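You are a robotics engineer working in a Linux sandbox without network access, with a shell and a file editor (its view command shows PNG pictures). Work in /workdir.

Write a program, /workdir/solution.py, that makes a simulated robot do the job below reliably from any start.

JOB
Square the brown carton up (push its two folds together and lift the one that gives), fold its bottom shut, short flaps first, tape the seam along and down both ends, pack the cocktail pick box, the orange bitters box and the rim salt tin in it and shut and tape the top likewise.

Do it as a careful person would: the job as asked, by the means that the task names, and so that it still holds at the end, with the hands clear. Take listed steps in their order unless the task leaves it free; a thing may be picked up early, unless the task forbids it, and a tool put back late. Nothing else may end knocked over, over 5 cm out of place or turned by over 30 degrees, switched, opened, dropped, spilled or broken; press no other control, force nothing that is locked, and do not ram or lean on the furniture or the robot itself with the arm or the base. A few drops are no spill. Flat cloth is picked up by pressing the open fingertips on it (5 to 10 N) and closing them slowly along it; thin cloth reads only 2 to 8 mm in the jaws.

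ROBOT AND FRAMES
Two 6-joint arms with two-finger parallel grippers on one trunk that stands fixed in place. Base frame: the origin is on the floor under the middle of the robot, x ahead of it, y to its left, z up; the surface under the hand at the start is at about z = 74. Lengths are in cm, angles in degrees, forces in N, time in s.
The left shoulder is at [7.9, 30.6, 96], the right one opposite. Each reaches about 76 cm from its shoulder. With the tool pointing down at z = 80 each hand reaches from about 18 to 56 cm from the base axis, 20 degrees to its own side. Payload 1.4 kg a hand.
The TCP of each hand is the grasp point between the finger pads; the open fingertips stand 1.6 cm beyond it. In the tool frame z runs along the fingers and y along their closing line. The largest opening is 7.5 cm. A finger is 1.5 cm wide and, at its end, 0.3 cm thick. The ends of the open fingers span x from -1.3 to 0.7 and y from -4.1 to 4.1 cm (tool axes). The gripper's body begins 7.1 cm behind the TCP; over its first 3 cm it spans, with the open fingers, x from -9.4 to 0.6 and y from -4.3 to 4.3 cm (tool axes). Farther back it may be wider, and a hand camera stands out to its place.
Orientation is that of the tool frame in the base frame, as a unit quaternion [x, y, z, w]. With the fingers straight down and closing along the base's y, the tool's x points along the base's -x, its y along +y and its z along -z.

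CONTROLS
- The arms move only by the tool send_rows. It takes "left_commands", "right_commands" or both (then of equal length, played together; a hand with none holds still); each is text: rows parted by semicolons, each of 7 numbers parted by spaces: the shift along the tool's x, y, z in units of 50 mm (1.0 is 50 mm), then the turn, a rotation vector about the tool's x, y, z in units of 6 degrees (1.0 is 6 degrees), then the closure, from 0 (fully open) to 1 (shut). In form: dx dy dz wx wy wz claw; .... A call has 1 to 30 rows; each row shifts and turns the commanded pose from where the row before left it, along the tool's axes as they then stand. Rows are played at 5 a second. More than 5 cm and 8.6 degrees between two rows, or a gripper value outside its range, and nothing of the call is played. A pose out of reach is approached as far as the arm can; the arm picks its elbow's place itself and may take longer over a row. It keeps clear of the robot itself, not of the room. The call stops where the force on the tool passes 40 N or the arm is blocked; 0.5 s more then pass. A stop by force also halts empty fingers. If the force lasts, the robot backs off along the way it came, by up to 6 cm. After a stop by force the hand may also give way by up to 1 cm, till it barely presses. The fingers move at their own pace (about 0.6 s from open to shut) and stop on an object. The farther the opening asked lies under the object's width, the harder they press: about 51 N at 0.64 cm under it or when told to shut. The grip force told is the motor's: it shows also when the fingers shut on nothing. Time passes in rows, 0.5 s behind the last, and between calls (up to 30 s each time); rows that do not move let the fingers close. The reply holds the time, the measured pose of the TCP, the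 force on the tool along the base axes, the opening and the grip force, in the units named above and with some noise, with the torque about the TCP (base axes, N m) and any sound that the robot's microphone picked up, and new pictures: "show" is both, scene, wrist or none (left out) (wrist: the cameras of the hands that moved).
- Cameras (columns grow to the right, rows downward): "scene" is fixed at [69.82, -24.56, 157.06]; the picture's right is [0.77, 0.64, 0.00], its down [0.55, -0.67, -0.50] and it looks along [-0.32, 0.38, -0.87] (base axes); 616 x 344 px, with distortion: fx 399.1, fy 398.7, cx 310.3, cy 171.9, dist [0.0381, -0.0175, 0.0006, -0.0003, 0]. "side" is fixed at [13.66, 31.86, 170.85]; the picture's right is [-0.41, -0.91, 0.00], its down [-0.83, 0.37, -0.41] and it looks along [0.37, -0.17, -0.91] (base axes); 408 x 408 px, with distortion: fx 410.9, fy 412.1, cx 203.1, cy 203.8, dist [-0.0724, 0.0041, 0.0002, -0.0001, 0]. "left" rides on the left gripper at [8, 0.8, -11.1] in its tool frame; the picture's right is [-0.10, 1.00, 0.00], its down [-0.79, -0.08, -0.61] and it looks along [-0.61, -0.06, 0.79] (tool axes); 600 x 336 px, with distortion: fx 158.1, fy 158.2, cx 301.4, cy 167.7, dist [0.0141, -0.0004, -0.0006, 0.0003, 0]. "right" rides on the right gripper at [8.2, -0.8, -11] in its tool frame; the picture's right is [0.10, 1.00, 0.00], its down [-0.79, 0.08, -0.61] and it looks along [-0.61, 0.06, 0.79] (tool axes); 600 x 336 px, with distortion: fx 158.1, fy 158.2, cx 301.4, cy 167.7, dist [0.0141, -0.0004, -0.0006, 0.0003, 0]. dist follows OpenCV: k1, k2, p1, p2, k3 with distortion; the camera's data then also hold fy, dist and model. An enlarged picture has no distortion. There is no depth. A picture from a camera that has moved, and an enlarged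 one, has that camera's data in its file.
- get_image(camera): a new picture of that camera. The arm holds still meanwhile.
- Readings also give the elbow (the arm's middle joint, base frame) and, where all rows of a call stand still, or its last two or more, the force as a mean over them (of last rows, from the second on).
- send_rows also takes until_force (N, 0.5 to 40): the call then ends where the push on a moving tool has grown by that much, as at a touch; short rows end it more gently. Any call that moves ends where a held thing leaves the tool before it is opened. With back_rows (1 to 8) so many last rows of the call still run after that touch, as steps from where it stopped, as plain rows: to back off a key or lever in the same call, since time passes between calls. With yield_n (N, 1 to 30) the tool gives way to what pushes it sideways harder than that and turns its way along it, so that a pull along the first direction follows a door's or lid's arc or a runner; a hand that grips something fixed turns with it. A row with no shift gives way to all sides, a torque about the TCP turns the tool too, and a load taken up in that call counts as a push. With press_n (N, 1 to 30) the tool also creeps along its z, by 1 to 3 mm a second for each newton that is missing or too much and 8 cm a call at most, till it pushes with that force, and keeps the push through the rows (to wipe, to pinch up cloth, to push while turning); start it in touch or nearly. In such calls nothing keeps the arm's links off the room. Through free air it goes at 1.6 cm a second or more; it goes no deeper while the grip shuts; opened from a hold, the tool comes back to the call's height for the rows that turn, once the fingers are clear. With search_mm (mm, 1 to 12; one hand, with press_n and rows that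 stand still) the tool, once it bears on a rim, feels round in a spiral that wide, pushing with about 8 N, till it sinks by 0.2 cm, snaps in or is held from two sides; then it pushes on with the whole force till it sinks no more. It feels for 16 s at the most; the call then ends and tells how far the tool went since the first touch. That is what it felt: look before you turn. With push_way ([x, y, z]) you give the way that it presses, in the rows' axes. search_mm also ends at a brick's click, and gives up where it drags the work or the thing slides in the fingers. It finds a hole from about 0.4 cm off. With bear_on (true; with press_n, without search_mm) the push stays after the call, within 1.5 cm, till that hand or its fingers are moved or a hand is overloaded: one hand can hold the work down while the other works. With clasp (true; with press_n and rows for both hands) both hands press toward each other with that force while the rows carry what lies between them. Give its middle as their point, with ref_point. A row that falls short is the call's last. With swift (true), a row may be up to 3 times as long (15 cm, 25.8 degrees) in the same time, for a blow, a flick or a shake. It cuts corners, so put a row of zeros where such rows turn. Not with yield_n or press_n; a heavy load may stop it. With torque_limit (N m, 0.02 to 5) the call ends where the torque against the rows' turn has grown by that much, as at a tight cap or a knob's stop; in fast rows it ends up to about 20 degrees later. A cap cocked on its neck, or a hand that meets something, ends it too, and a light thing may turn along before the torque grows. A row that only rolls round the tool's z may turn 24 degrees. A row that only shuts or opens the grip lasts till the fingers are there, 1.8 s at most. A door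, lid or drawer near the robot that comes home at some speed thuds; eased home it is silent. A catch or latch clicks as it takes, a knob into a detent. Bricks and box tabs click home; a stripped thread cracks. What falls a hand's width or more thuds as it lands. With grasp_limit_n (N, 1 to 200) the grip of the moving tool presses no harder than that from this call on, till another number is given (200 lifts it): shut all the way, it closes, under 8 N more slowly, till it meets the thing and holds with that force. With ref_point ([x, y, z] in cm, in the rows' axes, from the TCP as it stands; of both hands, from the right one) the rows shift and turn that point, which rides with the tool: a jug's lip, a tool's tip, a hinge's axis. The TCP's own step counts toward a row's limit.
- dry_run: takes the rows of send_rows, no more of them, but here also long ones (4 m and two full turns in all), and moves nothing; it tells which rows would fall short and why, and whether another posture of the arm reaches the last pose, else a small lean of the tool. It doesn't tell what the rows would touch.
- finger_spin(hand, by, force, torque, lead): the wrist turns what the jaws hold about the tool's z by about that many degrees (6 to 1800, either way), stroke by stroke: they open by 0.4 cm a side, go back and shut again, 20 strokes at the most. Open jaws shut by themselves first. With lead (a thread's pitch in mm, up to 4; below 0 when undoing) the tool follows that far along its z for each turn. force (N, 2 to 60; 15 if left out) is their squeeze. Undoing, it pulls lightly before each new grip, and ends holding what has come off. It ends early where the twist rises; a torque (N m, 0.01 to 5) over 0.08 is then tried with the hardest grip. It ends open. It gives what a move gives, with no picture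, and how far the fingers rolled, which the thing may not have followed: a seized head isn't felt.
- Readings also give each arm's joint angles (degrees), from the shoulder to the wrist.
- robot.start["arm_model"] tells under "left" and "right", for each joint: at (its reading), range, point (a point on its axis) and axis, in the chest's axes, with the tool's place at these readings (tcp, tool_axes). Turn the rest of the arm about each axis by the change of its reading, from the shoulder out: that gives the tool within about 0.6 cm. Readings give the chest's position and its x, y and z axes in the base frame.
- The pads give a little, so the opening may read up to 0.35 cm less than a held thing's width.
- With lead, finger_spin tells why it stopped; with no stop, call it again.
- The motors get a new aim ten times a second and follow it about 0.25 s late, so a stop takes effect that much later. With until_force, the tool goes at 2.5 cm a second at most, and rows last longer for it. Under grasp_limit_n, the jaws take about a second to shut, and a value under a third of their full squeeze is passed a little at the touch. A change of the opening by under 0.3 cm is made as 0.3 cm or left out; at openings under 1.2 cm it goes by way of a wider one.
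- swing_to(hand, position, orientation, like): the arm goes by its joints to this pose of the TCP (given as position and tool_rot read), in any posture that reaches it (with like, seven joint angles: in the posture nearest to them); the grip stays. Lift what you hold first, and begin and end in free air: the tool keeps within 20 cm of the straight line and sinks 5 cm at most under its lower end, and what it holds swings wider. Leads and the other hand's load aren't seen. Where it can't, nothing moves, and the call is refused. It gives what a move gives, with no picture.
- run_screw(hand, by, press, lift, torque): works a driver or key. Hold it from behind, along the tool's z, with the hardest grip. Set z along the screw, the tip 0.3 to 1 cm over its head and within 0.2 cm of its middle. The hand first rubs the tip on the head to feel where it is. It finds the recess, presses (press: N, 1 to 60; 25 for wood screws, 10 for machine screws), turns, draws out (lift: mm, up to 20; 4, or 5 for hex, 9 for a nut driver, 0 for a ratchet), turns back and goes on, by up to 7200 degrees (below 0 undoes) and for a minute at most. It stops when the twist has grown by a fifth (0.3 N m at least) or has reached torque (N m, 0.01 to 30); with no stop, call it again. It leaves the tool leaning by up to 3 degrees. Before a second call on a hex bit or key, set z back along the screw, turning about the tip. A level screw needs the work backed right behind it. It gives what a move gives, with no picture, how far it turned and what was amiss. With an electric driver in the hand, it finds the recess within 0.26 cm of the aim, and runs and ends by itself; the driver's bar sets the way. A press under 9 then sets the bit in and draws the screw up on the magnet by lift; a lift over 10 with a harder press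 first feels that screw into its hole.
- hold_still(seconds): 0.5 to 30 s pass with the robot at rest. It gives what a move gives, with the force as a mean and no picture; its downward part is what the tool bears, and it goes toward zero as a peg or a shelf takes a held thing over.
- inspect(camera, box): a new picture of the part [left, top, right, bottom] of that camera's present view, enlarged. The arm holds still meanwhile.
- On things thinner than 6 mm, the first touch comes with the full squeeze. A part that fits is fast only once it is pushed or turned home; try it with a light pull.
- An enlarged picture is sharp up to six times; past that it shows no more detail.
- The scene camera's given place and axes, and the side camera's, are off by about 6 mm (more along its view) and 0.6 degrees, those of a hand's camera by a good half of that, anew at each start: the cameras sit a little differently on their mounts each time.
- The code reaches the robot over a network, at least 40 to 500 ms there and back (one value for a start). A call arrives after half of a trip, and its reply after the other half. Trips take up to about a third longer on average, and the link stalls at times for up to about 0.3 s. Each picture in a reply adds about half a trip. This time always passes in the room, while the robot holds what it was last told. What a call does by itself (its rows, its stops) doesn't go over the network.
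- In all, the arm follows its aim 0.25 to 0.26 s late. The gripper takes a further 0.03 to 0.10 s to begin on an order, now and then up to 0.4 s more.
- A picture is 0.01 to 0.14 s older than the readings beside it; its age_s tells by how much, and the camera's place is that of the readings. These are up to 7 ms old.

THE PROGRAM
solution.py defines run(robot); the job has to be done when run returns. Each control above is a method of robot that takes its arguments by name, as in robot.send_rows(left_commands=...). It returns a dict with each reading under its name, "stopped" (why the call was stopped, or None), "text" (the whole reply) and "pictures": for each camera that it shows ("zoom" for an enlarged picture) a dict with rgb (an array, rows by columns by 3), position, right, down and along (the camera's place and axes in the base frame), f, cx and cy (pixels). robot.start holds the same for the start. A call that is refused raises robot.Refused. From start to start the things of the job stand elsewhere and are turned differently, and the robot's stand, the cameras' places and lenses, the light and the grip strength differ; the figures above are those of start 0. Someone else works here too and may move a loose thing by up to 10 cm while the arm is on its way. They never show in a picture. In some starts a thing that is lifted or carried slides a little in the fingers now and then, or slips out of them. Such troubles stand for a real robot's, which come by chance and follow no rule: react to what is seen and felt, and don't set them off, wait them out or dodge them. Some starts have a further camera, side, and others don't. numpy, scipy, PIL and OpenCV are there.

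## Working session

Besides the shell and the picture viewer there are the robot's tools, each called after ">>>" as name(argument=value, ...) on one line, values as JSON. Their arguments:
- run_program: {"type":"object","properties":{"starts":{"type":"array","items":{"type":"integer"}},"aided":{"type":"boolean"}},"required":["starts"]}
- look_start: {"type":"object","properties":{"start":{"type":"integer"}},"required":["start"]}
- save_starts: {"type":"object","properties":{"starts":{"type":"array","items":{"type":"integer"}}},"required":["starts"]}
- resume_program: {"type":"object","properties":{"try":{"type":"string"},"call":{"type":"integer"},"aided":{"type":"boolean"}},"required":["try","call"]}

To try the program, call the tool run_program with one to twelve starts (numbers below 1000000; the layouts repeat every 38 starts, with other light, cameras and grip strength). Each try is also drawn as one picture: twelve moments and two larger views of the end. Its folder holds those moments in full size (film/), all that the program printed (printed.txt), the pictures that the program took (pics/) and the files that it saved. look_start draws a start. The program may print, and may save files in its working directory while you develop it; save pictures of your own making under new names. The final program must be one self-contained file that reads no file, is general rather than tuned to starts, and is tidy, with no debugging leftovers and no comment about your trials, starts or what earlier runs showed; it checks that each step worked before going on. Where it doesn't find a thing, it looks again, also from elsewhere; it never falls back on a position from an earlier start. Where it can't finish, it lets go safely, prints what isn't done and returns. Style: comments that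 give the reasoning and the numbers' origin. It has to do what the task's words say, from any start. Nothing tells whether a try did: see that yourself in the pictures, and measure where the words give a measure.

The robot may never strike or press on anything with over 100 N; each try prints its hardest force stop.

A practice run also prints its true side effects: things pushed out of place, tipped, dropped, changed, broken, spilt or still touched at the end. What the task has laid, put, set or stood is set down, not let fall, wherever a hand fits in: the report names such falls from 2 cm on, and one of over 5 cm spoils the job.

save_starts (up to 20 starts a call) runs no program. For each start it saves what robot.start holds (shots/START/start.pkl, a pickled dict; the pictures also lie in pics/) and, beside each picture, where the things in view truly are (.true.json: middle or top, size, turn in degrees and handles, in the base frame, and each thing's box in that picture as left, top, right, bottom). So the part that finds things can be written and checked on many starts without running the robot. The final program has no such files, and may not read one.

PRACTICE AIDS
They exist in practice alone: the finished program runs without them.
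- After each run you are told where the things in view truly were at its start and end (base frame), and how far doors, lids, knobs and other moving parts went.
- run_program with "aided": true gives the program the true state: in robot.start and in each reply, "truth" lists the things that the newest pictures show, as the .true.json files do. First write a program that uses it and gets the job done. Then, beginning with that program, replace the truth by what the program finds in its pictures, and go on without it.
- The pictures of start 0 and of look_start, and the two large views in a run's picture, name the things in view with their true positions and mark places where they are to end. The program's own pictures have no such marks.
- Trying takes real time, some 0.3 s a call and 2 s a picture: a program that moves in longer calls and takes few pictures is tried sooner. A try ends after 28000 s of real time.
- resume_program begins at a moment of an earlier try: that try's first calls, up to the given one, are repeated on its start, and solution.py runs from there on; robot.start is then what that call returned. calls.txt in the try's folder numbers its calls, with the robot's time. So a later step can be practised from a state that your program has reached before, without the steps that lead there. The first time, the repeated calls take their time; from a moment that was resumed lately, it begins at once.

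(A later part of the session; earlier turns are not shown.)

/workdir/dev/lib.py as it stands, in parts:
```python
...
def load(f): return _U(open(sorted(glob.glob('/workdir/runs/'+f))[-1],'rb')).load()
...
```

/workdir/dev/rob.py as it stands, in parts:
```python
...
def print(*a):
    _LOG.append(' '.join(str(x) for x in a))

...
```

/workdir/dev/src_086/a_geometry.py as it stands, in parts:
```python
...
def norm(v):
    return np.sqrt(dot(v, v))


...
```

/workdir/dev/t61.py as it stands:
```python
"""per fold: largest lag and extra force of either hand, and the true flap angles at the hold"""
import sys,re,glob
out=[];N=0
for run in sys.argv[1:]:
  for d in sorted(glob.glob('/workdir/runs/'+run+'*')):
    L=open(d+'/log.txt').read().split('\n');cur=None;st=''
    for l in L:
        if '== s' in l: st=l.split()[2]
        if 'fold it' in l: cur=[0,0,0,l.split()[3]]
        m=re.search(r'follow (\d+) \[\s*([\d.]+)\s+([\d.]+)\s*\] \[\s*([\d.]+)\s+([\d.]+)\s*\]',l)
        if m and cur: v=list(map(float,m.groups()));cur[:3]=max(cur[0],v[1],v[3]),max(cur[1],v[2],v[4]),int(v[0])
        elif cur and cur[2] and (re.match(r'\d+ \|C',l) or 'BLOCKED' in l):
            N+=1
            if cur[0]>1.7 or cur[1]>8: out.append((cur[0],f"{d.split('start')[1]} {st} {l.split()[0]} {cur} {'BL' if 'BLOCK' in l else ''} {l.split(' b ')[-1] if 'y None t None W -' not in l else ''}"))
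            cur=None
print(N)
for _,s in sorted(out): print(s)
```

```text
truly, parts that move: brown carton back bottom flap turns from 90 (shut) to 0 (open) degrees: 0 at the start, -1 to 90.3 on the way, 90 at the end; brown carton right bottom flap turns from 90 (shut) to 0 (open) degrees: -0 at the start, -0 to 151 on the way, 89.7 at the end; brown carton front bottom flap turns from 90 (shut) to 0 (open) degrees: 0 at the start, 0 to 90.4 on the way, 90 at the end; brown carton left bottom flap turns from 90 (shut) to 0 (open) degrees: 0 at the start, 0 to 153.5 on the way, 89.7 at the end; brown carton back wall turns from 90 (shut) to 0 (open) degrees: 178 at the start, 45 to 178 on the way, 92.6 at the end; brown carton right wall turns from 90 (shut) to 0 (open) degrees: 2 at the start, 2 to 135 on the way, 87.4 at the end; brown carton left wall turns from 90 (shut) to 0 (open) degrees: 2 at the start, 2 to 135 on the way, 87.4 at the end; brown carton back top flap turns from 90 (shut) to 0 (open) degrees: 0 at the start, -0.6 to 90.3 on the way, 90.2 at the end

start 144: the program ran to its end; ended at 1764 s after 701 calls; force stops 0; side effects: none; picture: runs/086_start144/film.png
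truly, at the start (base frame, cm): cocktail pick box middle [51.8, 38.7, 76.0], turned -137.0 degrees; brown carton inside top [40.4, 9.8, 81.8], turned -93.0 degrees; orange bitters box middle [57.9, 32.2, 76.9], turned -137.0 degrees; rim salt tin middle [45.4, 45.5, 76.8], turned -137.0 degrees; brown carton back bottom flap middle [35.2, -5.0, 75.1], turned to 0.0 degrees (shut 90.0, open 0.0); brown carton front bottom flap middle [35.9, 10.0, 74.2], turned to 0.0 degrees (shut 90.0, open 0.0); brown carton left bottom flap middle [36.5, 13.0, 74.8], turned to 0.0 degrees (shut 90.0, open 0.0); brown carton right bottom flap middle [35.4, -8.0, 74.4], turned to -0.0 degrees (shut 90.0, open 0.0); brown carton back wall middle [44.1, -5.4, 75.1], turned to 178.0 degrees (shut 90.0, open 0.0); brown carton left wall middle [45.0, 12.6, 74.8], turned to 2.0 degrees (shut 90.0, open 0.0); brown carton right wall middle [43.9, -8.4, 74.4], turned to 2.0 degrees (shut 90.0, open 0.0); brown carton back top flap middle [52.9, -5.8, 75.1], turned to 0.0 degrees (shut 90.0, open 0.0); brown carton front top flap middle [53.7, 9.1, 74.2], turned to 0.0 degrees (shut 90.0, open 0.0); brown carton left top flap middle [53.4, 12.2, 74.8], turned to 0.0 degrees (shut 90.0, open 0.0); brown carton right top flap middle [52.4, -8.8, 74.4], turned to -0.0 degrees (shut 90.0, open 0.0); gift board middle [51.4, 39.1, 74.4], turned -137.0 degrees
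truly, at the end (base frame, cm): brown carton middle [49.9, 16.2, 79.2], turned -22.0 degrees; brown carton left top flap middle [41.0, 11.7, 83.9], turned to 90.0 degrees (shut 90.0, open 0.0); brown carton left wall middle [37.4, 13.0, 79.2], turned to 87.5 degrees (shut 90.0, open 0.0); brown carton front top flap middle [48.5, 12.7, 84.3], turned to 90.3 degrees (shut 90.0, open 0.0); brown carton back top flap middle [46.2, 5.3, 84.3], turned to 90.2 degrees (shut 90.0, open 0.0); brown carton right top flap middle [53.6, 6.3, 83.9], turned to 90.0 degrees (shut 90.0, open 0.0); brown carton back wall middle [44.7, 1.7, 79.2], turned to 92.5 degrees (shut 90.0, open 0.0); gift board middle [51.4, 39.1, 74.4], turned -137.0 degrees; red tape gun middle [48.3, -28.3, 77.8], turned -10.0 degrees; brown carton right wall middle [57.2, 5.0, 79.2], turned to 87.5 degrees (shut 90.0, open 0.0); tape gun board middle [48.7, -28.8, 74.4], turned -100.0 degrees
truly, parts that move: brown carton back bottom flap turns from 90 (shut) to 0 (open) degrees: 0 at the start, 0 to 90.4 on the way, 90 at the end; brown carton front bottom flap turns from 90 (shut) to 0 (open) degrees: 0 at the start, -5.6 to 90.4 on the way, 90 at the end; brown carton left bottom flap turns from 90 (shut) to 0 (open) degrees: 0 at the start, 0 to 153.8 on the way, 89.7 at the end; brown carton right bottom flap turns from 90 (shut) to 0 (open) degrees: -0 at the start, -0 to 151.1 on the way, 89.7 at the end; brown carton back wall turns from 90 (shut) to 0 (open) degrees: 178 at the start, 45 to 178 on the way, 92.5 at the end; brown carton left wall turns from 90 (shut) to 0 (open) degrees: 2 at the start, 2 to 135 on the way, 87.5 at the end; brown carton right wall turns from 90 (shut) to 0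 (open) degrees: 2 at the start, 2 to 135 on the way, 87.5 at the end; brown carton back top flap turns from 90 (shut) to 0 (open) degrees: 0 at the start, -4.5 to 90.3 on the way, 90.2 at the end

start 143: the program ran to its end; ended at 1638 s after 705 calls; force stops 0; side effects: none; picture: runs/086_start143/film.png
truly, at the start (base frame, cm): brown carton middle [31.3, 6.4, 74.2], turned -94.0 degrees; cocktail pick box middle [49.5, 35.2, 76.0], turned -144.0 degrees; brown carton inside top [26.9, 6.7, 81.8], turned -94.0 degrees; orange bitters box middle [54.8, 27.9, 76.9], turned -144.0 degrees; rim salt tin middle [44.1, 42.7, 76.8], turned -144.0 degrees; brown carton back wall middle [30.2, -8.5, 75.1], turned to 178.0 degrees (shut 90.0, open 0.0); brown carton back bottom flap middle [21.3, -7.9, 75.1], turned to 0.0 degrees (shut 90.0, open 0.0); brown carton right wall middle [30.0, -11.6, 74.4], turned to 2.0 degrees (shut 90.0, open 0.0); brown carton right bottom flap middle [21.5, -10.9, 74.4], turned to -0.0 degrees (shut 90.0, open 0.0); brown carton front bottom flap middle [22.5, 7.1, 74.2], turned to 0.0 degrees (shut 90.0, open 0.0); brown carton left wall middle [31.5, 9.4, 74.8], turned to 2.0 degrees (shut 90.0, open 0.0); brown carton left bottom flap middle [23.1, 10.0, 74.8], turned to 0.0 degrees (shut 90.0, open 0.0); brown carton back top flap middle [39.1, -9.2, 75.1], turned to 0.0 degrees (shut 90.0, open 0.0); brown carton right top flap middle [38.4, -12.2, 74.4], turned to -0.0 degrees (shut 90.0, open 0.0); brown carton front top flap middle [40.2, 5.7, 74.2], turned to 0.0 degrees (shut 90.0, open 0.0); gift board middle [49.2, 35.6, 74.4], turned -144.0 degrees
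truly, at the end (base frame, cm): brown carton middle [49.7, -1.7, 79.2], turned -84.0 degrees; brown carton back top flap middle [38.3, -3.5, 84.3], turned to 90.3 degrees (shut 90.0, open 0.0); brown carton right top flap middle [42.6, -9.6, 83.9], turned to 90.0 degrees (shut 90.0, open 0.0); brown carton back wall middle [34.5, -3.9, 79.2], turned to 92.5 degrees (shut 90.0, open 0.0); brown carton left top flap middle [41.6, 4.1, 83.9], turned to 90.0 degrees (shut 90.0, open 0.0); brown carton right wall middle [43.2, -13.4, 79.2], turned to 87.5 degrees (shut 90.0, open 0.0); brown carton front top flap middle [45.9, -2.1, 84.3], turned to 90.3 degrees (shut 90.0, open 0.0); brown carton left wall middle [41.1, 7.9, 79.2], turned to 87.5 degrees (shut 90.0, open 0.0); red tape gun middle [39.2, -35.6, 77.8], turned 16.0 degrees; tape gun board middle [39.6, -35.7, 74.4], turned -74.0 degrees
truly, parts that move: brown carton back wall turns from 90 (shut) to 0 (open) degrees: 178 at the start, 45 to 178 on the way, 92.5 at the end; brown carton back bottom flap turns from 90 (shut) to 0 (open) degrees: 0 at the start, 0 to 90.4 on the way, 90 at the end; brown carton right wall turns from 90 (shut) to 0 (open) degrees: 2 at the start, 2 to 135 on the way, 87.5 at the end; brown carton right bottom flap turns from 90 (shut) to 0 (open) degrees: -0 at the start, -0 to 152.4 on the way, 89.7 at the end; brown carton front bottom flap turns from 90 (shut) to 0 (open) degrees: 0 at the start, 0 to 90.4 on the way, 90 at the end; brown carton left wall turns from 90 (shut) to 0 (open) degrees: 2 at the start, 2 to 135 on the way, 87.5 at the end; brown carton left bottom flap turns from 90 (shut) to 0 (open) degrees: 0 at the start, 0 to 152.8 on the way, 89.7 at the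 end; brown carton back top flap turns from 90 (shut) to 0 (open) degrees: 0 at the start, -0.9 to 90.3 on the way, 90.3 at the end
```

```bash
cd /workdir/dev; cat U; ./S 086 150 9
```

```text
#!/bin/bash
# U run from to: compact unaided log
/workdir/dev/G $1 400 | awk -v a=$2 -v b=$3 '$1+0>=a && $1+0<=b' | sed -E 's/ *\|C.*//; s/\[\] *//; s/\.\]/]/g; s/[(),]//g' | grep -v "follow\|heard rip$\|heard rip rip\|^[0-9]* *$\|mend\|look \[[0-9. ]\{1,4\}\] \[[-0. 123]*\]" | cut -c1-${4:-130}
086_start116: s0@0 s1@65 s2@97 s3@255 s4@343 s5@372 s6@435 s7@459 s8@486 s9@589 s10@656  1987s cpu 110
674 DONE 2021s
086_start117: s0@0 s1@66 s2@136 s3@257 s4@385 s5@416 s6@462 s7@504 s8@552 s9@654 s10@726  2384s cpu 111
315 [False, np.True_] [-1.3  0.5  0.3]
744 DONE 2423s
086_start126: s0@0 s1@63 s2@115 s3@285 s4@446 s5@516 s6@541 s7@564 s8@589  1905s cpu 185
304 position -1 0.20 False
377 [False, np.True_] [-0.7  0.3  0.3]
392 position -1 0.20 False
424 BLOCKED row 22 (row 22: the arm would meet the other arm; short by 0.4 cm and 1.0 degrees) |C 48.4 16.5 86.6 y -37.0 t 90 W - b 92 92 90 90 t - 0 
454 MISHAP Trouble('the hands cannot get at the carton to carry it') begin:1471 < carry:1553 < position:1615 < position:2613 < stand_up:1637 < turn_ov
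467 MISHAP Trouble('the hands cannot get at the carton to carry it') begin:1471 < carry:1553 < position:1615 < position:2613 < stand_up:1637 < turn_ov
480 MISHAP Trouble('the hands cannot get at the carton to carry it') begin:1471 < carry:1553 < position:1615 < position:2613 < stand_up:1637 < turn_ov
602 BLOCKED stopped in row 4 (left hand): the force on the tool passed its limit at 44 N (the readings are from after the stop); the commanded pose is
622 BLOCKED stopped in row 4 (left hand): the force on the tool passed its limit at 40 N (the readings are from after the stop); the commanded pose is
086_start130: s0@0 s1@67 s2@119 s3@252 s4@386 s5@430 s6@472 s7@496 s8@542 s9@640 s10@743  2531s cpu 405
507 MISHAP Blocked('stopped in row 12 (left hand): the held thing left the tool; the commanded pose is now the measured one') drive:807 < move:788 < g
761 DONE 2561s
086_start133: s0@0 s1@65 s2@99 s3@271 s4@362 s5@405 s6@464 s7@508 s8@533 s9@633 s10@702  2156s cpu 197
720 DONE 2181s
086_start136: s0@0 s1@66 s2@99 s3@264 s4@353 s5@397 s6@460 s7@502 s8@545 s9@645 s10@713  2144s cpu 105
731 DONE 2174s
086_start138: s0@0 s1@64 s2@97 s3@229 s4@316 s5@375 s6@416 s7@458 s8@511 s9@626 s10@711  2230s cpu 272
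480 MISHAP Trouble('the rim salt tin does not stay put') reach_for:2077 < lower_in:2466 < put_in:2489
729 DONE 2261s
086_start139: s0@0 s1@62 s2@135  347s cpu 36
334 MISHAP Trouble('the carton does not look as it should') look:1381 < fold_down:1965 < <genexpr>:1973 < fold_pair:1973 < fold_shut:1983
340 MISHAP Trouble('the carton does not look as it should') look:1381
344 MISHAP Trouble('the carton does not look as it should') look:1381
348 MISHAP Trouble('the carton does not look as it should') look:1381
348 GAVE UP fold its bottom shut the carton does not look as it should
086_start142: s0@0 s1@77 s2@131 s3@301 s4@391  1196s cpu 74
448 MISHAP Trouble('the carton does not look as it should') look:1381 < carry:1564 < stand_up:1637 < turn_over:1991
454 MISHAP Trouble('the carton does not look as it should') look:1381
458 MISHAP Trouble('the carton does not look as it should') look:1381
462 MISHAP Trouble('the carton does not look as it should') look:1381
462 GAVE UP turn it over the carton does not look as it should
086_start143: s0@0 s1@66 s2@99 s3@219 s4@355 s5@384 s6@445 s7@488 s8@514 s9@613 s10@682  2396s cpu 170
665 BLOCKED row 21 (row 21: the arm would meet the other arm; short by 0.5 cm and 1.0 degrees) |C 49.7 -1.7 79.2 y -84.0 t 90 W 88 b 90 - - - t 90 90 
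700 DONE 2429s
086_start144: s0@0 s1@65 s2@98 s3@235 s4@335 s5@379 s6@441 s7@485 s8@510 s9@610 s10@678  2259s cpu 110
696 DONE 2297s
086_start151: s0@0 s1@65 s2@97 s3@231 s4@316 s5@347 s6@408 s7@450 s8@475 s9@574 s10@639  2046s cpu 177
657 DONE 2081s
```

```bash
cd /workdir/dev; cat > A <<'E'
#!/bin/bash
# A run from to [width] [f]: compact aided log
awk -v a=$2 -v b=$3 '$1+0>=a && $1+0<=b' /workdir/runs/$1/log.txt | sed -E 's/err \[[^]]*\] //; s/\[\] *//; s/\.\]/]/g; s/[(),'"'"']//g; s/array|np\.float64//g; s/  +/ /g; s/\[ /[/g; s/ \]/]/g; s/ \[left right\]//' | grep -v "${5:-follow}\|heard rip$\|heard rip rip\|^[0-9]* *$\|mend\|look \[[0-9. ]\{1,4\}\] \[[-0. 123]*\]" | cut -c1-${4:-150}
E
chmod +x A; ./A 086_start139 100 340
```

```text
103 square it up 0.96
116 felt left -0.22 [-2.0 2.6 5.4]
116 felt right -0.14 [-3.8 -5.4 8.8]
122 opened 35 0.83 [0.2 -0. -0. -0.4 -0.4 -0.5 2.6] |C 38.5 12.3 74.3 y -65.0 t 1 W 38 b 0 0 0 0 t 0 0 0 0
127 opened 70 0.74 [0.4 -0.7 -0. -1.6 -0.6 -1.3 5.6] |C 38.6 11.8 74.6 y -66.0 t 2 W 76 b 0 0 0 0 t 0 0 0 0
130 |C 39.9 9.8 81.2 y -65.0 t 42 W 135 b 0 0 0 0 t 0 0 0 0
135 look [1.8 6.4 6.4 6.5 2.9 1.2 1.3 1.3] [-2.1 5.2] 90.75 0.1 |C 39.5 10.7 74.2 y -64.0 t 0 W 91 b 0 0 0 0 t 0 0 0 0
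135 == s2 fold its bottom shut 347s cpu 36
135 carry it 1.00
142 |C 38.7 12.0 74.4 y -64.0 t 1 W 77 b 0 0 0 0 t 0 0 0 0
144 |C 31.6 7.9 86.6 y -48.0 t 90 W 67 b 1 2 0 0 t 0 0 0 0
150 look [8. 1.6 0.5 1.1 -0.5 -0.5 -0.5 -0.5] [0.8 0.9] 65.28 0.2 |C 32.7 8.6 86.6 y -46.0 t 90 W 65 b 1 2 0 0 t 0 0 -1 1
150 fold it 1.00
167 |C 33.4 6.4 86.6 y -43.0 t 90 W 72 b 64 1 -33 0 t 0 0 2 1
172 look [5.9 6.5 5.8 5.9 6.6 5.9] [-0.5 -1.1] 77.28 [47] 0.3 |C 33.4 5.9 86.6 y -43.0 t 90 W 78 b 36 1 -17 0 t 0 0 2 1
172 fold it 0.72
178 look [5.6 5.6 0. 1. 1.1 0.9 0.7 0.5 0.8 -0.2 -1.2 -1.2 -0.1 0.6 0.9 0.3 -0.4 0.8 -0.5 0.2 0.3] [-0. -0] 78.08 0.2 |C 33.4 5.9 86.6 y -43.0 t 90 W 
194 |C 31.3 5.2 86.7 y -50.0 t 90 W 85 b 153 1 -17 0 t 0 0 1 1
199 look [5.3 6.1 5.6 5.6 1.8 2.8 2.5 6.1 2.2 2.2 1.9 5.6 1.3 1.8 2.7 0.9 0.8 0.8 0.3 1.5 -1.2 -0.2 -0.4 0.3 0.8 1.1 -1.2 0.2 0.3 -0.2 -0.1 5.6 6.2 5.
199 position -1 0.69 [38. 9] 59 129
199 carry it 1.00
207 |C 31.2 5.2 86.7 y -51.0 t 90 W 87 b 98 1 -17 0 t 0 0 1 1
209 |C 31.7 13.8 89.1 y -123.0 t 96 W 87 b 96 1 -17 0 t 0 0 1 1
215 look [5.5 0.9 5.5 3.1 1.7 2. 5. 1.4 -0.5 1.1 1.5 1.8 1.3 1.5 0.1 0.9 1.2 -0.3 1.4 1.1 1.5 1.8 -0.1 0.1 -1.2 -1.2] [0.1 0.2] 86.76 0.3 |C 31.9 13.6
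215 fold it 0.70
223 look [6.2 6.2 2. 4.6 0.] [0.1 -0.1] 87.76 0.1 |C 31.9 13.6 86.6 y -123.0 t 90 W 88 b 92 1 -17 0 t 0 0 1 1
239 |C 31.9 13.1 86.7 y -124.0 t 90 W 88 b 92 155 -17 0 t 0 0 1 1
244 look [6.6 7. 6.5 6.6 7. 6.5] [-0.1 -0.6] 87.30 [95.2] 0.2 |C 32.0 13.1 86.6 y -125.0 t 90 W 87 b 92 94 -17 0 t 0 0 1 1
244 fold it 1.00
263 |C 31.7 13.7 86.6 y -126.0 t 90 W 87 b 92 94 90 0 t 0 0 5 0
268 look [7.2 8.5 7.7 7.3 8.4 7.7] [-0.2 0.2] 87.96 [51] 0.2 |C 31.9 13.5 86.6 y -126.0 t 90 W 88 b 92 94 53 0 t 0 0 2 0
268 fold it 1.00
285 |C 27.7 18.0 86.6 y -134.0 t 90 W 88 b 92 93 77 11 t 0 0 8 -1
290 look [1.3 1.7 1.8 7.6 1.9 1.8 1.6 6.6 0.5 2. 2. 7.6 2.1 1.1 1.9 7.5 7.1 7.6] [-5.1 4.2] 87.75 [10.8] 0.2 |C 27.3 18.2 86.6 y -131.0 t 90 W 88 b 92
290 fold it 1.00
307 |C 23.6 22.2 86.5 y -135.0 t 90 W 88 b 91 93 81 12 t 0 0 10 -2
312 look [0. 1.4 0. 8.2 2.1 2.4 1.5 6.8 1.5 2.7 2.3 8.2 2.4 1.4 1.4 8.3 6.9 8.2] [-4.5 5.2] 87.57 [11.6] 0.2 |C 22.5 23.1 86.6 y -127.0 t 89 W 87 b 91
312 fold it 1.00
329 |C 18.3 25.5 85.1 y -102.0 t 81 W 88 b 91 93 73 29 t 1 -6 6 -1
334 look [0. 1.4 0. 2.6 1.3 2. 2. 3. 2.5 1.8 1.9 2.6 1.6 2.1 1.4 0.7 0.2 1. 1.1 0.3 -0. 0.4 1.1 1.3 1.6 1.3 -0.2 1.1 0.1 0.1 -0.1 2.4 3. 2.6] [-3.4 6.
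334 MISHAP Troublethe carton does not look as it should look:1381 < fold_down:1965 < <genexpr>:1973 < fold_pair:1973 < fold_shut:1983
340 look [0. 1.9 2.3 1.5 1.1 0.7 0.1 0.1 0.7 0.3 -1.2 -1.2 -0.1 0.5 1.1 1.1 -0.1 -1.2 -0.2 0.5 -1.2] [-4.8 6.5] 87.60 3.0 |C 16.9 25.3 83.9 y -91.0 t 
340 MISHAP Troublethe carton does not look as it should look:1381
```

```bash
cd /workdir/dev; ./A 086_start139 275 285 150 xx;  ./A 086_start139 156 167 150 xx; python3 t61.py 086
```

```text
276 follow 2 [1.1 0.] [0.4 0.] |C 32.2 13.2 86.6 y -126.0 t 90 W 88 b 92 94 90 5 t 0 0 -1 2
277 follow 3 [0.7 2.1] [0.3 0.8] |C 32.0 13.4 86.6 y -126.0 t 90 W 88 b 92 94 90 12 t 0 0 1 0
278 follow 4 [0.2 3.6] [0.3 1.4] |C 31.7 13.6 86.6 y -126.0 t 90 W 87 b 92 94 90 22 t 0 0 3 -2
279 follow 5 [0.2 3.8] [0.2 2.] |C 31.4 13.8 86.6 y -126.0 t 90 W 87 b 92 94 90 28 t 0 0 6 -4
280 follow 6 [0.4 4.1] [1.1 2.4] |C 29.7 15.1 86.2 y -126.0 t 88 W 87 b 92 94 90 23 t 0 0 19 -2
281 follow 7 [0.3 4.7] [1.1 2.3] |C 29.7 15.1 86.2 y -126.0 t 88 W 87 b 92 94 90 23 t 0 0 19 -2
282 follow 8 [1.7 5.3] [1.8 3.6] |C 27.5 18.1 86.6 y -134.0 t 90 W 88 b 92 93 90 12 t 0 0 9 -2
283 follow 9 [0.4 8.6] [0.3 5.8] |C 27.7 18.1 86.6 y -134.0 t 90 W 88 b 92 93 80 11 t 0 0 8 -1
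284 follow 10 [0.3 9.2] [0.5 6.4] |C 27.7 18.0 86.6 y -134.0 t 90 W 88 b 92 93 77 11 t 0 0 8 -1
285 |C 27.7 18.0 86.6 y -134.0 t 90 W 88 b 92 93 77 11 t 0 0 8 -1
159 follow 2 [0.3 0.] [0.3 0.] |C 32.7 8.6 86.6 y -46.0 t 90 W 65 b 1 2 0 0 t 0 0 -1 1
160 follow 3 [0.3 0.6] [0.3 0.6] |C 32.7 8.3 86.6 y -46.0 t 90 W 66 b 7 2 -1 0 t 0 0 -1 1
161 follow 4 [0.6 0.7] [0.2 1.2] |C 32.8 7.7 86.7 y -44.0 t 90 W 66 b 12 2 -3 0 t 0 0 0 1
162 follow 5 [0.8 1.3] [0.4 1.3] |C 33.0 7.2 86.6 y -43.0 t 90 W 66 b 16 2 -4 0 t 0 0 0 1
163 follow 6 [0.5 2.8] [0.4 1.6] |C 33.1 7.2 86.6 y -42.0 t 90 W 66 b 29 2 -11 0 t 0 0 0 1
164 follow 7 [0.4 3.8] [0.4 2.2] |C 33.1 7.1 86.6 y -42.0 t 90 W 66 b 43 2 -19 0 t 0 0 0 1
165 follow 8 [0.4 4.4] [0.4 2.8] |C 33.1 7.1 86.6 y -42.0 t 90 W 66 b 56 2 -30 0 t 0 0 0 1
166 follow 9 [0.8 4.8] [0.3 3.5] |C 33.0 6.9 86.6 y -42.0 t 90 W 66 b 59 2 -34 0 t 0 0 1 0
167 |C 33.4 6.4 86.6 y -43.0 t 90 W 72 b 64 1 -33 0 t 0 0 2 1
115
130 s8 588 [0.7, 10.5, 14, '0.59']  90 90 90 90 t 145 74 0 0
126 s2 280 [1.2, 8.7, 10, '1.00']  92 92 90 90 t 0 0 10 -2
133 s8 628 [1.2, 9.6, 10, '1.00']  90 - 90 90 t 90 90 90 90
143 s8 608 [1.2, 10.2, 10, '0.60']  90 90 90 90 t 90 90 90 90
151 s8 569 [1.2, 8.4, 10, '1.00']  90 - - 90 t 90 90 90 90
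126 s2 257 [1.3, 11.5, 10, '1.00']  92 92 84 13 t 0 0 10 -2
136 s8 640 [1.3, 8.7, 10, '1.00']  - 90 90 90 t 90 90 90 90
139 s2 307 [1.4, 8.7, 10, '1.00']  91 93 81 12 t 0 0 10 -2
139 s2 329 [1.5, 8.4, 10, '1.00']  91 93 73 29 t 1 -6 6 -1
138 s8 597 [1.6, 10.8, 10, '0.83']  90 90 90 90 t 90 93 90 -1
142 s2 296 [1.6, 9.3, 10, '1.00']  92 93 89 90 t 0 0 -1 3
133 s2 266 [1.8, 8.1, 10, '0.85']  93 90 75 90 t - 0 2 4
139 s2 285 [1.8, 9.2, 10, '1.00']  92 93 77 11 t 0 0 8 -1
151 s2 226 [1.8, 7.4, 10, '0.97']  93 93 90 90 t 0 0 5 0
130 s8 635 [1.9, 7.5, 10, '1.00']  90 - 90 - t 90 90 90 90
144 s8 605 [2.1, 9.4, 10, '1.00']  90 - - 90 t 90 90 90 90
126 s8 642 [2.5, 4.4, 5, '1.00'] BL - 90 90 90 t 2 1 6 1
126 s8 804 [2.5, 8.6, 6, '1.00'] BL - 90 90 90 t 2 1 6 1
126 s8 664 [2.7, 9.5, 6, '1.00'] BL - 90 90 90 t 2 1 6 1
126 s8 825 [2.8, 10.7, 6, '1.00'] BL - 90 90 90 t 2 1 6 1
126 s8 890 [2.8, 10.8, 6, '0.85'] BL 90 90 90 90 t 2 1 6 1
126 s8 945 [2.8, 7.3, 5, '0.69'] BL 90 90 90 90 t 2 1 6 1
126 s8 702 [2.9, 11.9, 6, '0.92'] BL - 90 90 90 t 2 1 6 1
126 s8 622 [3.0, 4.5, 5, '1.00'] BL - 90 90 90 t 2 1 6 1
126 s8 851 [3.0, 10.5, 6, '0.99'] BL 90 90 90 90 t 2 1 6 1
126 s8 870 [3.0, 10.6, 6, '1.00'] BL 90 90 90 90 t 2 1 6 1
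126 s8 1073 [3.1, 5.9, 5, '1.00'] BL 90 90 90 90 t 2 1 6 1
126 s8 765 [3.1, 9.9, 6, '1.00'] BL - 90 90 90 t 2 1 6 1
126 s8 784 [3.1, 9.4, 6, '1.00'] BL - 90 90 90 t 2 1 6 1
126 s8 1052 [3.2, 5.5, 5, '1.00'] BL 90 90 90 90 t 2 1 6 1
126 s8 746 [3.2, 9.7, 6, '0.88'] BL - 90 90 90 t 2 1 6 1
126 s8 1093 [3.3, 7.4, 5, '1.00'] BL 90 90 90 90 t 2 1 6 1
126 s8 602 [3.3, 6.4, 5, '1.00'] BL - 90 90 90 t 2 1 6 1
126 s8 910 [3.3, 11.1, 6, '0.48'] BL 90 90 90 90 t 2 1 6 1
126 s8 994 [3.3, 5.1, 5, '1.00'] BL 90 90 90 90 t 2 1 6 1
126 s8 1033 [3.4, 9.0, 5, '1.00'] BL 90 90 90 90 t 2 1 6 1
126 s8 967 [3.4, 6.8, 5, '0.98'] BL 90 90 90 90 t 1 2 6 1
126 s8 683 [3.5, 9.4, 6, '1.00'] BL - 90 90 90 t 2 1 6 1
126 s8 1014 [3.7, 8.5, 5, '0.86'] BL 90 90 90 90 t 2 1 6 1
126 s8 727 [3.7, 9.6, 6, '0.85'] BL - 90 90 90 t 2 1 6 1
```

```bash
cd /workdir/dev; for r in 080 086; do for d in /workdir/runs/${r}_*; do sed -n '/== s2/,/fold it/p' $d/log.txt | grep -o " W [0-9-]*" | tr -d 'W\n' | tr -s ' '; echo -n " |"; done; echo; done; ./A 086_start142 391 450 170
```

```text
 90 90 90 90 | 90 89 89 88 | 90 81 72 67 | 90 88 78 78 | 90 90 93 91 | 90 90 89 87 | 91 89 62 83 86 86 84 68 65 | 90 79 70 67 | 90 88 88 85 | 90 79 71 67 | 91 89 83 83 | 91 91 91 90 90 90 90 88 |
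 90 75 71 67 | 91 88 83 84 | 91 87 84 80 | 90 90 87 74 | 90 88 69 66 | 89 89 89 87 87 87 87 87 | 90 90 90 91 | 91 77 67 65 | 91 80 72 71 | 90 89 93 91 | 91 90 90 84 | 90 90 90 91 |
391 tape ratio 2.10 left
391 == s4 turn it over 1196s cpu 74
391 carry it 0.66
399 |C 50.9 -21.8 86.7 y 121.0 t 90 W 89 b 94 93 90 90 t 0 0 0 1
400 |C 44.1 -25.7 76.5 y 121.0 t 11 W 89 b 94 92 90 90 t 0 0 0 1
406 look [6.9 2.6] [0.1 0.3] 91.52 0.6 |C 44.4 -25.5 74.2 y 122.0 t 0 W 89 b 93 92 90 90 t 0 0 0 1
406 carry it 1.00
413 |C 44.3 -25.4 74.2 y 122.0 t 0 W 89 b 93 - 90 90 t 0 0 0 1
414 |C 42.0 -27.0 76.2 y 123.0 t 21 W 89 b 93 - 90 90 t 0 0 0 1
420 look [3.6 6.8] [1.1 0.8] 91.48 0.6 |C 45.5 -24.7 74.2 y 123.0 t 0 W 89 b 93 - 90 90 t 0 0 0 1
420 position -1 0.81 [44. -24] -57 -57
420 carry it 1.00
427 |C 45.5 -24.7 74.2 y 123.0 t 0 W 89 b 93 92 90 90 t 0 0 0 1
428 |C 44.1 -23.8 75.2 y 124.0 t 2 W 89 b 92 92 90 90 t 0 0 0 1
434 look [7.5 7.] [-0.1 0.2] 91.49 0.6 |C 43.8 -23.5 74.2 y 124.0 t 0 W 89 b 92 92 90 90 t 0 0 0 1
434 carry it 1.00
441 |C 43.8 -23.5 74.3 y 124.0 t 0 W 89 b 92 - 90 90 t 0 0 0 1
442 |C 40.0 -26.1 77.0 y 126.0 t 35 W 89 b 92 - 90 90 t 0 0 0 1
448 look [1.6 -0.5 2.5 1.3 1.9 2.4 2.2 0.6 2.4 0.5 1.5 -0.4 0.1 1.5 0.5 0.7 0.9 1. 1.5 -0.1 1.7 -0.1 1.2 0.7 0.7 0.8] [3.4 2.6] 95.55 3.6 |C 42.5 -24.2 79.1 y 126.0 t 78 
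448 MISHAP Troublethe carton does not look as it should look:1381 < carry:1564 < stand_up:1637 < turn_over:1991
```

```bash
cd /workdir/dev; ./A 086_start126 285 612 150
```

```text
285 look [5.8 8.4 6.9 6.6 8.4 6.9] [-0.1 -0.4] 87.34 [52.3] 0.2 |C 37.1 12.8 86.6 y 19.0 t 90 W 87 b 92 92 53 53 t 0 0 7 -1
285 == s3 tape the bottom 707s cpu 33
285 fetch tape gun -1 0.87 [-18. -4. -0.9] 40.000000000000014
285 take tape gun 1.00 right
291 locate tape gun 0.62 1 0.2
304 locate tape gun 0.66 1 -0.2
304 position -1 0.20 False
304 fetch tape gun -1 1 [-2. -2. 0] 0.0
304 take tape gun 1.00 right
310 locate tape gun 0.65 1 -0.5
323 locate tape gun 0.66 1 -0.5
323 position -1 0.38 [52.6 22.5] 144 -161
323 carry it 1.00
332 |C 37.2 12.5 86.6 y 19.0 t 90 W 87 b 92 92 53 53 t 0 0 7 -1
334 |C 43.2 15.9 87.8 y -3.0 t 89 W 87 b 92 92 53 53 t 0 0 6 -1
340 look [8.1 -0.5] [0.1 -0.2] 87.43 0.2 |C 43.3 16.0 86.6 y -3.0 t 90 W 87 b 92 92 53 53 t 0 - 7 -1
340 position -1 0.38 [52.6 22.5] 144 177
340 carry it 0.60
347 |C 43.3 15.8 86.6 y -3.0 t 90 W 87 b 92 92 53 53 t 0 0 7 -1
349 |C 47.9 16.6 86.9 y -36.0 t 85 W 87 b 92 92 53 53 t 0 0 7 -1
355 look [8.5 -0.5] [0.1 0.1] 87.33 0.3 |C 47.8 16.4 86.6 y -37.0 t 90 W 87 b 92 92 53 53 t - 0 7 0
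355 position 0.36 0.37 [53. 22.1] 143 143
355 take tape gun 1.00 right
361 locate tape gun 0.66 1 -0.2
365 tape it 0.36
377 [False np.True_] [-0.7 0.3 0.3]
379 heard snap
392 look [5.8 5.6 5.8 2.8 2.8 2. 5.5 1.6 2.3 2.3 0.7 1.8 0. 0. -0.2 1.6 0.3 0.1 1.7 1.7 1.2 1.7 -0.2 1.3 0.3 -0.] [-0.1 -0.1] 87.29 0.3 |C 47.7 16.3 8
392 tape ratio 1.03 scene side left right
392 position -1 0.20 False
392 position 0.37 0.40 [52.6 22.1] 145 143
392 take tape gun 1.00 right
397 locate tape gun 0.70 1 -0.0
401 tape it 0.37
408 look [5.9 5.9 2.4 3.4 1.6 1.4 0.4 -1.2 -0.1 0.9 0.7 -1.2 -1.2 2.3 1. -1.2 0.9 0.7 -1.2 -0.1 0.8] [0. 0] 87.36 0.3 |C 47.7 16.3 86.6 y -37.0 t 90 W
422 edge 0 [-0.1 0. -0.7]
423 [True np.True_ True True] [-0.1 0.7 -0.] |C 48.0 16.6 86.6 y -36.0 t 90 W - b 92 92 90 90 t - 0 5 2
424 heard rip snap
424 BLOCKED row 22 row 22: the arm would meet the other arm; short by 0.4 cm and 1.0 degrees |C 48.4 16.5 86.6 y -37.0 t 90 W - b 92 92 90 90 t - 0 5 
443 look [0. -0.5 3.8 2.8 2.5 0. 2.8 2.4 -0.5 1.5 1.8 4.1 1.1 -1.2 -1.2 -0.1 -1.2 1.8 3.3 2.4 3.3 0.1 0.3 0.1 -1.2 -1.2] [7.5 -17.9] 88.95 0.5 |C y No
443 tape ratio 2.01 left right
443 tape ratio 1.99 left right
443 tape ratio 2.00 left
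446 tape ratio 1.86 right
446 == s4 turn it over 1517s cpu 153
446 position -1 1 [50. 27] 98 108
446 carry it 1.00
453 look [4.1 4.1 3.5 4.2 0. 1.1 -1.2 0.6 0.6 2. 0.3 1.3 -0.2 0.6 0.6 0.4 -1.2 0.7 0.6 0.4 0.4] [3.4 6.9] 93.93 17.3 |C 60.3 4.5 74.6 y -71.0 t 2 W 88
454 MISHAP Troublethe hands cannot get at the carton to carry it begin:1471 < carry:1553 < position:1615 < position:2613 < stand_up:1637 < turn_over:1
460 look [4.5 4.7 5.2 3.8 3.1 1.6 -1.2 0.6 -1.2 2.3 2.3 0.5 2.1 1. 0.2 3.1 1.4 1. 0.2 3.1 1.2] [-3.4 -7.] 90.98 0.5 |C y None t None W 88 b 91 91 90 9
460 position -1 1 [50. 27] 98 108
460 carry it 1.00
466 look [4.2 4.2 3.4 4.3 0. 1.2 -1.2 -1.2 -1.2 2. -0. 1.1 -1.2 0.7 0.6 -1.2 0.5 0.6 0.8 -1.2 0.5] [3.4 7.] 94.00 17.3 |C 60.3 4.5 74.6 y -71.0 t 2 W 
467 MISHAP Troublethe hands cannot get at the carton to carry it begin:1471 < carry:1553 < position:1615 < position:2613 < stand_up:1637 < turn_over:1
473 look [4.6 4.9 4.6 3.7 2.2 1.4 -1.2 0.7 -1.2 2.3 2.4 0.5 2.2 1.1 0.3 2.9 1.3 1. 0.2 2.9 1.3] [-3.4 -7.] 90.81 0.5 |C y None t None W 88 b 91 91 90 
473 position -1 1 [50. 27] 98 108
473 carry it 1.00
479 look [4.1 4.1 4.2 3.5 0. 0.7 -1.2 0.7 -1.2 2. 0.5 1.5 0.2 0.6 0.8 0.6 0.3 0.6 0.9 0.6 0.4] [3.6 7.1] 91.91 17.2 |C 60.3 4.5 74.6 y -71.0 t 2 W 88 
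480 MISHAP Troublethe hands cannot get at the carton to carry it begin:1471 < carry:1553 < position:1615 < position:2613 < stand_up:1637 < turn_over:1
486 look [4.6 4.8 5.1 3.7 2.8 1.4 -1.2 1.1 0.7 2.3 2.3 0.4 1.5 2.4 2.5 2.4 1.3 2.5 2.5 2.4 1.3] [-3.6 -7.] 91.07 0.5 |C y None t None W 88 b 91 91 90 
486 position -1 1 [50. 27] 98 108
486 carry it 1.00
492 look [4.2 4.2 4.2 3.6 1.8 0.8 -1.2 0.7 -1.2 1.9 -0. 1.2 0. 0.7 0.6 0.4 0.5 0.7 0.7 0.6 0.5] [0. -0.1] 90.83 1.0 |C 60.3 4.5 74.6 y -71.0 t 2 W 88 
493 |C 60.2 4.7 74.7 y -72.0 t 2 W 88 b 91 91 90 90 t 0 1 - 1
495 |C 47.1 26.6 76.5 y -81.0 t 13 W 88 b 91 91 90 90 t 0 1 - 1
501 look [8.1 -0.5] [-0.5 0.3] 92.92 0.3 |C 49.3 27.3 74.2 y -82.0 t 0 W 88 b 91 91 90 90 t 0 1 - 1
501 carry it 1.00
509 |C 49.5 27.5 74.3 y -82.0 t 1 W 88 b 91 - 90 90 t 0 1 6 1
510 |C 57.6 28.7 79.0 y -81.0 t 67 W 88 b 90 - 90 90 t 0 1 6 1
516 look [7.6 1.] [-0.1 0.] 92.39 0.3 |C 56.7 28.6 79.2 y -80.0 t 90 W 88 b 90 90 - 90 t 0 1 6 1
516 == s5 pack the cocktail pick box 1707s cpu 181
516 take cocktail pick box 0.71 left
522 locate cocktail pick box 1.00 1 0.2
541 packed cocktail pick box 0.75 68 -1.4
541 == s6 pack the orange bitters box 1772s cpu 183
541 take orange bitters box 0.46 left
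547 locate orange bitters box 0.88 1 -0.3
564 packed orange bitters box 0.75 65 -0.3
564 == s7 pack the rim salt tin 1838s cpu 184
564 take rim salt tin 0.65 left
570 locate rim salt tin 0.59 1 -41.3
589 packed rim salt tin 0.37 10 41.8
589 == s8 fold its top shut 1905s cpu 185
589 fold it 1.00
602 BLOCKED stopped in row 4 left hand: the force on the tool passed its limit at 44 N the readings are from after the stop; the commanded pose is now
610 look [7.5 5.2 5.8 7.5 5.2 6.3] [0.6 -1.4] 92.41 [1.7] 0.2 |C 57.2 27.4 79.2 y -79.0 t 90 W 88 b 90 90 90 90 t 2 1 6 1
610 fold it 1.00
```

```bash
cd /workdir/dev; for d in /workdir/runs/0{7,8}*; do grep -A2 "== s8" $d/log.txt | grep -o " t [-0-9]* [-0-9]* [-0-9]* [-0-9]*$" | head -1 | awk '{printf "%s,%s ", $4,$5}'; done; echo; sed -n '424,445p' /workdir/runs/086_start126/calls.txt | cut -c1-150; python3 - <<'E'
import pickle,numpy as np
C=pickle.load(open('/workdir/runs/086_start126/calls.pkl','rb'))[0]
last={}
for n,k,r in C:
    for t in r.get('truth',[]):
        if t['name'] in('red tape gun','tape gun board','brown carton') and (n>420 and n<445 or t['name']!='brown carton' and (n>420 or 'board' in t['name'])):
            c=np.array(t['centre'])
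            if t['name'] not in last or np.linalg.norm(c-last[t['name']])>2: print(n,t['name'],c,t.get('yaw'),t.get('tilt'),r['right_position'],r['left_position']);last[t['name']]=c
E
sed -n 1,127p /workdir/src/f_rig.py
```

```text
1,0 1,0 0,0 1,1 1,0 1,1 1,0 1,0 0,1 1,0 1,1 0,1 1,0 1,1 90,90 1,1 1,0 1,0 1,0 0,1 1,0 0,1 1,0 1,0 0,1 1,0 1,0 0,1 1,0 6,1 1,0 0,1 0,1 0,1 1,0 1,0 1,0 
424 1045.4 s send_rows
425 1046.7 s send_rows
426 1053.8 s send_rows
427 1055.3 s send_rows
428 1057.0 s send_rows
429 1062.1 s send_rows
430 1064.0 s send_rows
431 1066.5 s send_rows
432 1071.7 s send_rows
433 1073.2 s send_rows
434 1076.0 s send_rows
435 1077.3 s send_rows
436 1079.4 s send_rows
437 1081.5 s send_rows
438 1086.1 s send_rows
439 1088.2 s send_rows
440 1088.6 s get_image
441 1089.2 s get_image
442 1089.8 s get_image
443 1090.4 s get_image
444 1099.5 s send_rows
445 1100.0 s get_image
7 tape gun board [67.4  3.3 74.4] -30.0 0 [29.49, -33.25, 104.47] [41.64, 15.2, 96.92]
421 brown carton [47.8 16.5 86.6] -36.0 90 [33.8, 36.1, 106.36] [45.42, 20.26, 92.41]
421 red tape gun [ 37.9  33.1 103.8] -37.0 89 [33.8, 36.1, 106.36] [45.42, 20.26, 92.41]
422 red tape gun [ 34.3  35.8 101.9] -36.0 90 [30.27, 38.65, 104.82] [45.62, 20.36, 92.45]
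423 red tape gun [34.3 35.6 99.9] -37.0 89 [30.8, 38.36, 102.82] [45.65, 20.35, 92.45]
424 red tape gun [ 40.3  31.4 101. ] -38.0 90 [37.61, 33.54, 106.13] [46.04, 20.26, 92.57]
426 brown carton [49.7 15.4 86.6] -36.0 90 [38.28, 32.93, 106.62] [25.59, 43.09, 105.64]
426 red tape gun [ 42.6  32.2 101.8] -1.0 110 [38.28, 32.93, 106.62] [25.59, 43.09, 105.64]
429 brown carton [44.7  2.7 74.3] -35.0 1 [26.59, -7.27, 100.8] [25.86, 42.05, 104.36]
429 red tape gun [ 24.6 -11.8  97.6] -132.0 32 [26.59, -7.27, 100.8] [25.86, 42.05, 104.36]
432 brown carton [58.2  5.  74.6] -65.0 2 [49.32, -4.34, 82.84] [29.17, 26.41, 104.32]
432 red tape gun [47.  -0.9 83.4] 104.0 7 [49.32, -4.34, 82.84] [29.17, 26.41, 104.32]
432 tape gun board [76.3  0.4 74.4] -16.0 0 [49.32, -4.34, 82.84] [29.17, 26.41, 104.32]
433 brown carton [60.2  4.4 74.6] -71.0 2 [50.26, -7.6, 81.56] [29.17, 26.41, 104.32]
433 red tape gun [48.3 -4.2 81.3] 99.0 2 [50.26, -7.6, 81.56] [29.17, 26.41, 104.32]
434 red tape gun [48.7 -4.4 77. ] 99.0 1 [50.59, -7.83, 77.07] [29.17, 26.41, 104.32]
680 red tape gun [48.5 -6.4 76.9] 84.0 0 [51.35, 7.76, 82.09] [49.32, 29.83, 91.21]
728 red tape gun [48.4 -8.7 76.9] 68.0 0 [52.15, -5.34, 82.61] [49.08, 24.13, 94.43]
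781 red tape gun [ 48.6 -10.9  76.9] 54.0 0 [58.95, -1.15, 81.88] [57.22, 22.01, 91.16]
802 red tape gun [ 48.8 -12.9  76.9] 50.0 0 [56.77, -4.07, 82.9] [56.3, 18.15, 90.79]
912 tape gun board [78.1 -0.5 74.4] -14.0 0 [59.09, -18.33, 83.3] [26.44, 19.26, 104.51]


# ---------------------------------------------------------------- the robot

class Blocked(Trouble):
    """A move was cut short."""


class Rig:
    """The robot, commanded by true postures and by the forces that its hands are to exert."""

    def __init__(self, robot):
        self.robot, self.reply, self.heard = robot, robot.start, ""
        self.arms = {hand: Arm(hand, FAULTS) for hand in HANDS}
        self.seats = {camera: np.zeros(6) for camera in ("scene", "side") if camera in robot.start["pictures"]}
        self.width = {hand: WIDE for hand in HANDS}
        self.command, self.aim, self.borne = {}, {}, {hand: [] for hand in HANDS}
        self.take_up()
        self.doubtful = set()

    def read(self, hand):
        """The motors' angles."""
        turn = Rotation.from_quat(self.reply[hand + "_tool_rot"]).as_matrix()
        return Arm(hand).joints(pose(self.reply[hand + "_position"], turn))

    def posture(self, hand):
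        return self.read(hand) + self.arms[hand].misreading(self.read(hand))

    def tool(self, hand):
        return self.arms[hand].tool(self.posture(hand))

    def opening(self, hand):
        return self.reply[hand + "_width"]

    def force(self, hand):
        return vec(*self.reply[hand + "_ft_force"])

    def take_up(self, hands=HANDS):
        """After a stop, the robot's commanded pose is where the hand is."""
        for hand in hands:
            self.command[hand], self.aim[hand] = self.read(hand), self.posture(hand)

    def mend_command(self, hand):
        """A hand that rests off its aim in free air shows that a stop has left its command elsewhere."""
        miss = inv(self.arms[hand].tool(self.aim[hand])) @ self.tool(hand)
        if norm(place(miss)) < .4 and norm(rotvec(miss)) < 3:
            self.doubtful.discard(hand)
        if hand in self.doubtful:
            note('mend', hand, place(miss), rotvec(miss))
            self.command[hand] = self.command[hand] + self.posture(hand) - self.aim[hand]
            self.move({hand: [self.aim[hand]]})

    def recalibrate(self, faults, seats):
        self.arms, self.seats = {hand: Arm(hand, faults[hand]) for hand in HANDS}, seats
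        self.aim = {hand: self.posture(hand) for hand in HANDS}

    def view(self, camera, reply=None):
        picture = (reply or self.robot.get_image(camera=camera))["pictures"][camera]
        stance = {hand: (self.read(hand), self.opening(hand)) for hand in HANDS}
        return View(camera, picture, stance).settle(self.arms, self.seats)

    def move(self, paths, speed=8., loads=None, widths=None, rest=1, **options):
        """Take the hands through their postures in step, at up to speed cm/s, then rest for some rows.

        loads gives a hand's (point on the tool, force) pairs, and widths its opening; forces and
        openings may differ from posture to posture. The soft joints are led by what they will give.
        """
        orders = {}
        for hand, q in paths.items():
            arm, q = self.arms[hand], np.array(q)
            torques = arm.torques(q, [(6, *load) for load in (loads or {}).get(hand, []) + self.borne[hand]])
            motors = np.clip(q - arm.misreading(q) + torques * (SOFTNESS + arm.flex), LOW + 1, HIGH - 1)
            order = np.column_stack([motors, np.zeros(len(q)) + (widths or {}).get(hand, self.width[hand])])
            orders[hand] = np.vstack([order] + rest * [order[-1]])
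        self.drive(orders, speed, options)
        self.aim.update({hand: np.array(q[-1]) for hand, q in paths.items()})

    def drive(self, orders, speed, options):
        """Play tables of the motors' angles and the jaws' opening."""
        orders = paced({hand: np.vstack([[*self.command[hand], self.width[hand]], order]) for hand, order in orders.items()}, speed)
        for hand, order in orders.items():
            self.command[hand], self.width[hand] = order[-1, :6], order[-1, 6]
        for done in range(0, max(map(len, orders.values())) - 1, 30):
            text = {hand + "_commands": ";".join(" ".join(f"{v:.6f}" for v in row) for row in rows_of(hand, order[done:done + 31]))
                    for hand, order in orders.items()}
            if reason := self.send(**text, **options):
                self.take_up(orders)
                if "left the tool" in reason and not any(self.borne[hand] for hand in orders if f"{hand} hand" in reason):
                    # Card that merely slides between the fingers counts as lost, too.
                    done += int(re.search(r"\d+|$", reason)[0] or 1)
                    self.drive({hand: order[done:] for hand, order in orders.items()}, speed, options)
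                    return
                self.doubtful.update(orders)
                raise Blocked(reason)

    def send(self, **arguments):
        """Returns why the call was cut short, if it was."""
        try:
            self.reply = self.robot.send_rows(**arguments)
        except self.robot.Refused as refusal:
            return str(refusal)
        self.heard += str(self.reply.get("heard", ""))
        return " ".join(str(value) for key, value in self.reply.items() if value and (key == "stopped" or "out of reach" in key))


def rows_of(hand, order):
    tools = Arm(hand).tool(order[:, :6])
    steps = inv(tools[:-1]) @ tools[1:]
    return np.column_stack([place(steps) / 5, rotvec(steps) / 6, np.clip(1 - order[1:, 6] / WIDE, 0, 1)])


def paced(orders, speed):
    """The orders, cut into rows of a fifth of a second at that speed, none longer than the robot allows (5 cm, 8.6 degrees)."""
    effort = 0
    for hand, order in orders.items():
        # A degree at the shoulder moves the hand by about 0.6 cm, one at the wrist by about 0.3 cm.
        swing = norm(np.diff(order, axis=0) * (.6, .6, .45, .35, .35, .3, 0))
        effort = np.maximum(effort, np.maximum(swing, 5 * norm(rows_of(hand, order)[:, :3])))
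    counts = np.ceil(effort * 5 / speed + 1e-6)
    times = np.concatenate([[0]] + [k + np.arange(1, n + 1) / n for k, n in enumerate(counts)])
    while True:
        cut = {hand: np.column_stack([np.interp(times, range(len(order)), column) for column in order.T]) for hand, order in orders.items()}
        rows = np.array([rows_of(*item) for item in cut.items()])
        long = np.flatnonzero(((norm(rows[..., :3]) > .98) | (norm(rows[..., 3:6]) > 1.4)).any(0))
        if not len(long):
            return cut
        times = np.insert(times, long + 1, (times[long] + times[long + 1]) / 2)
```

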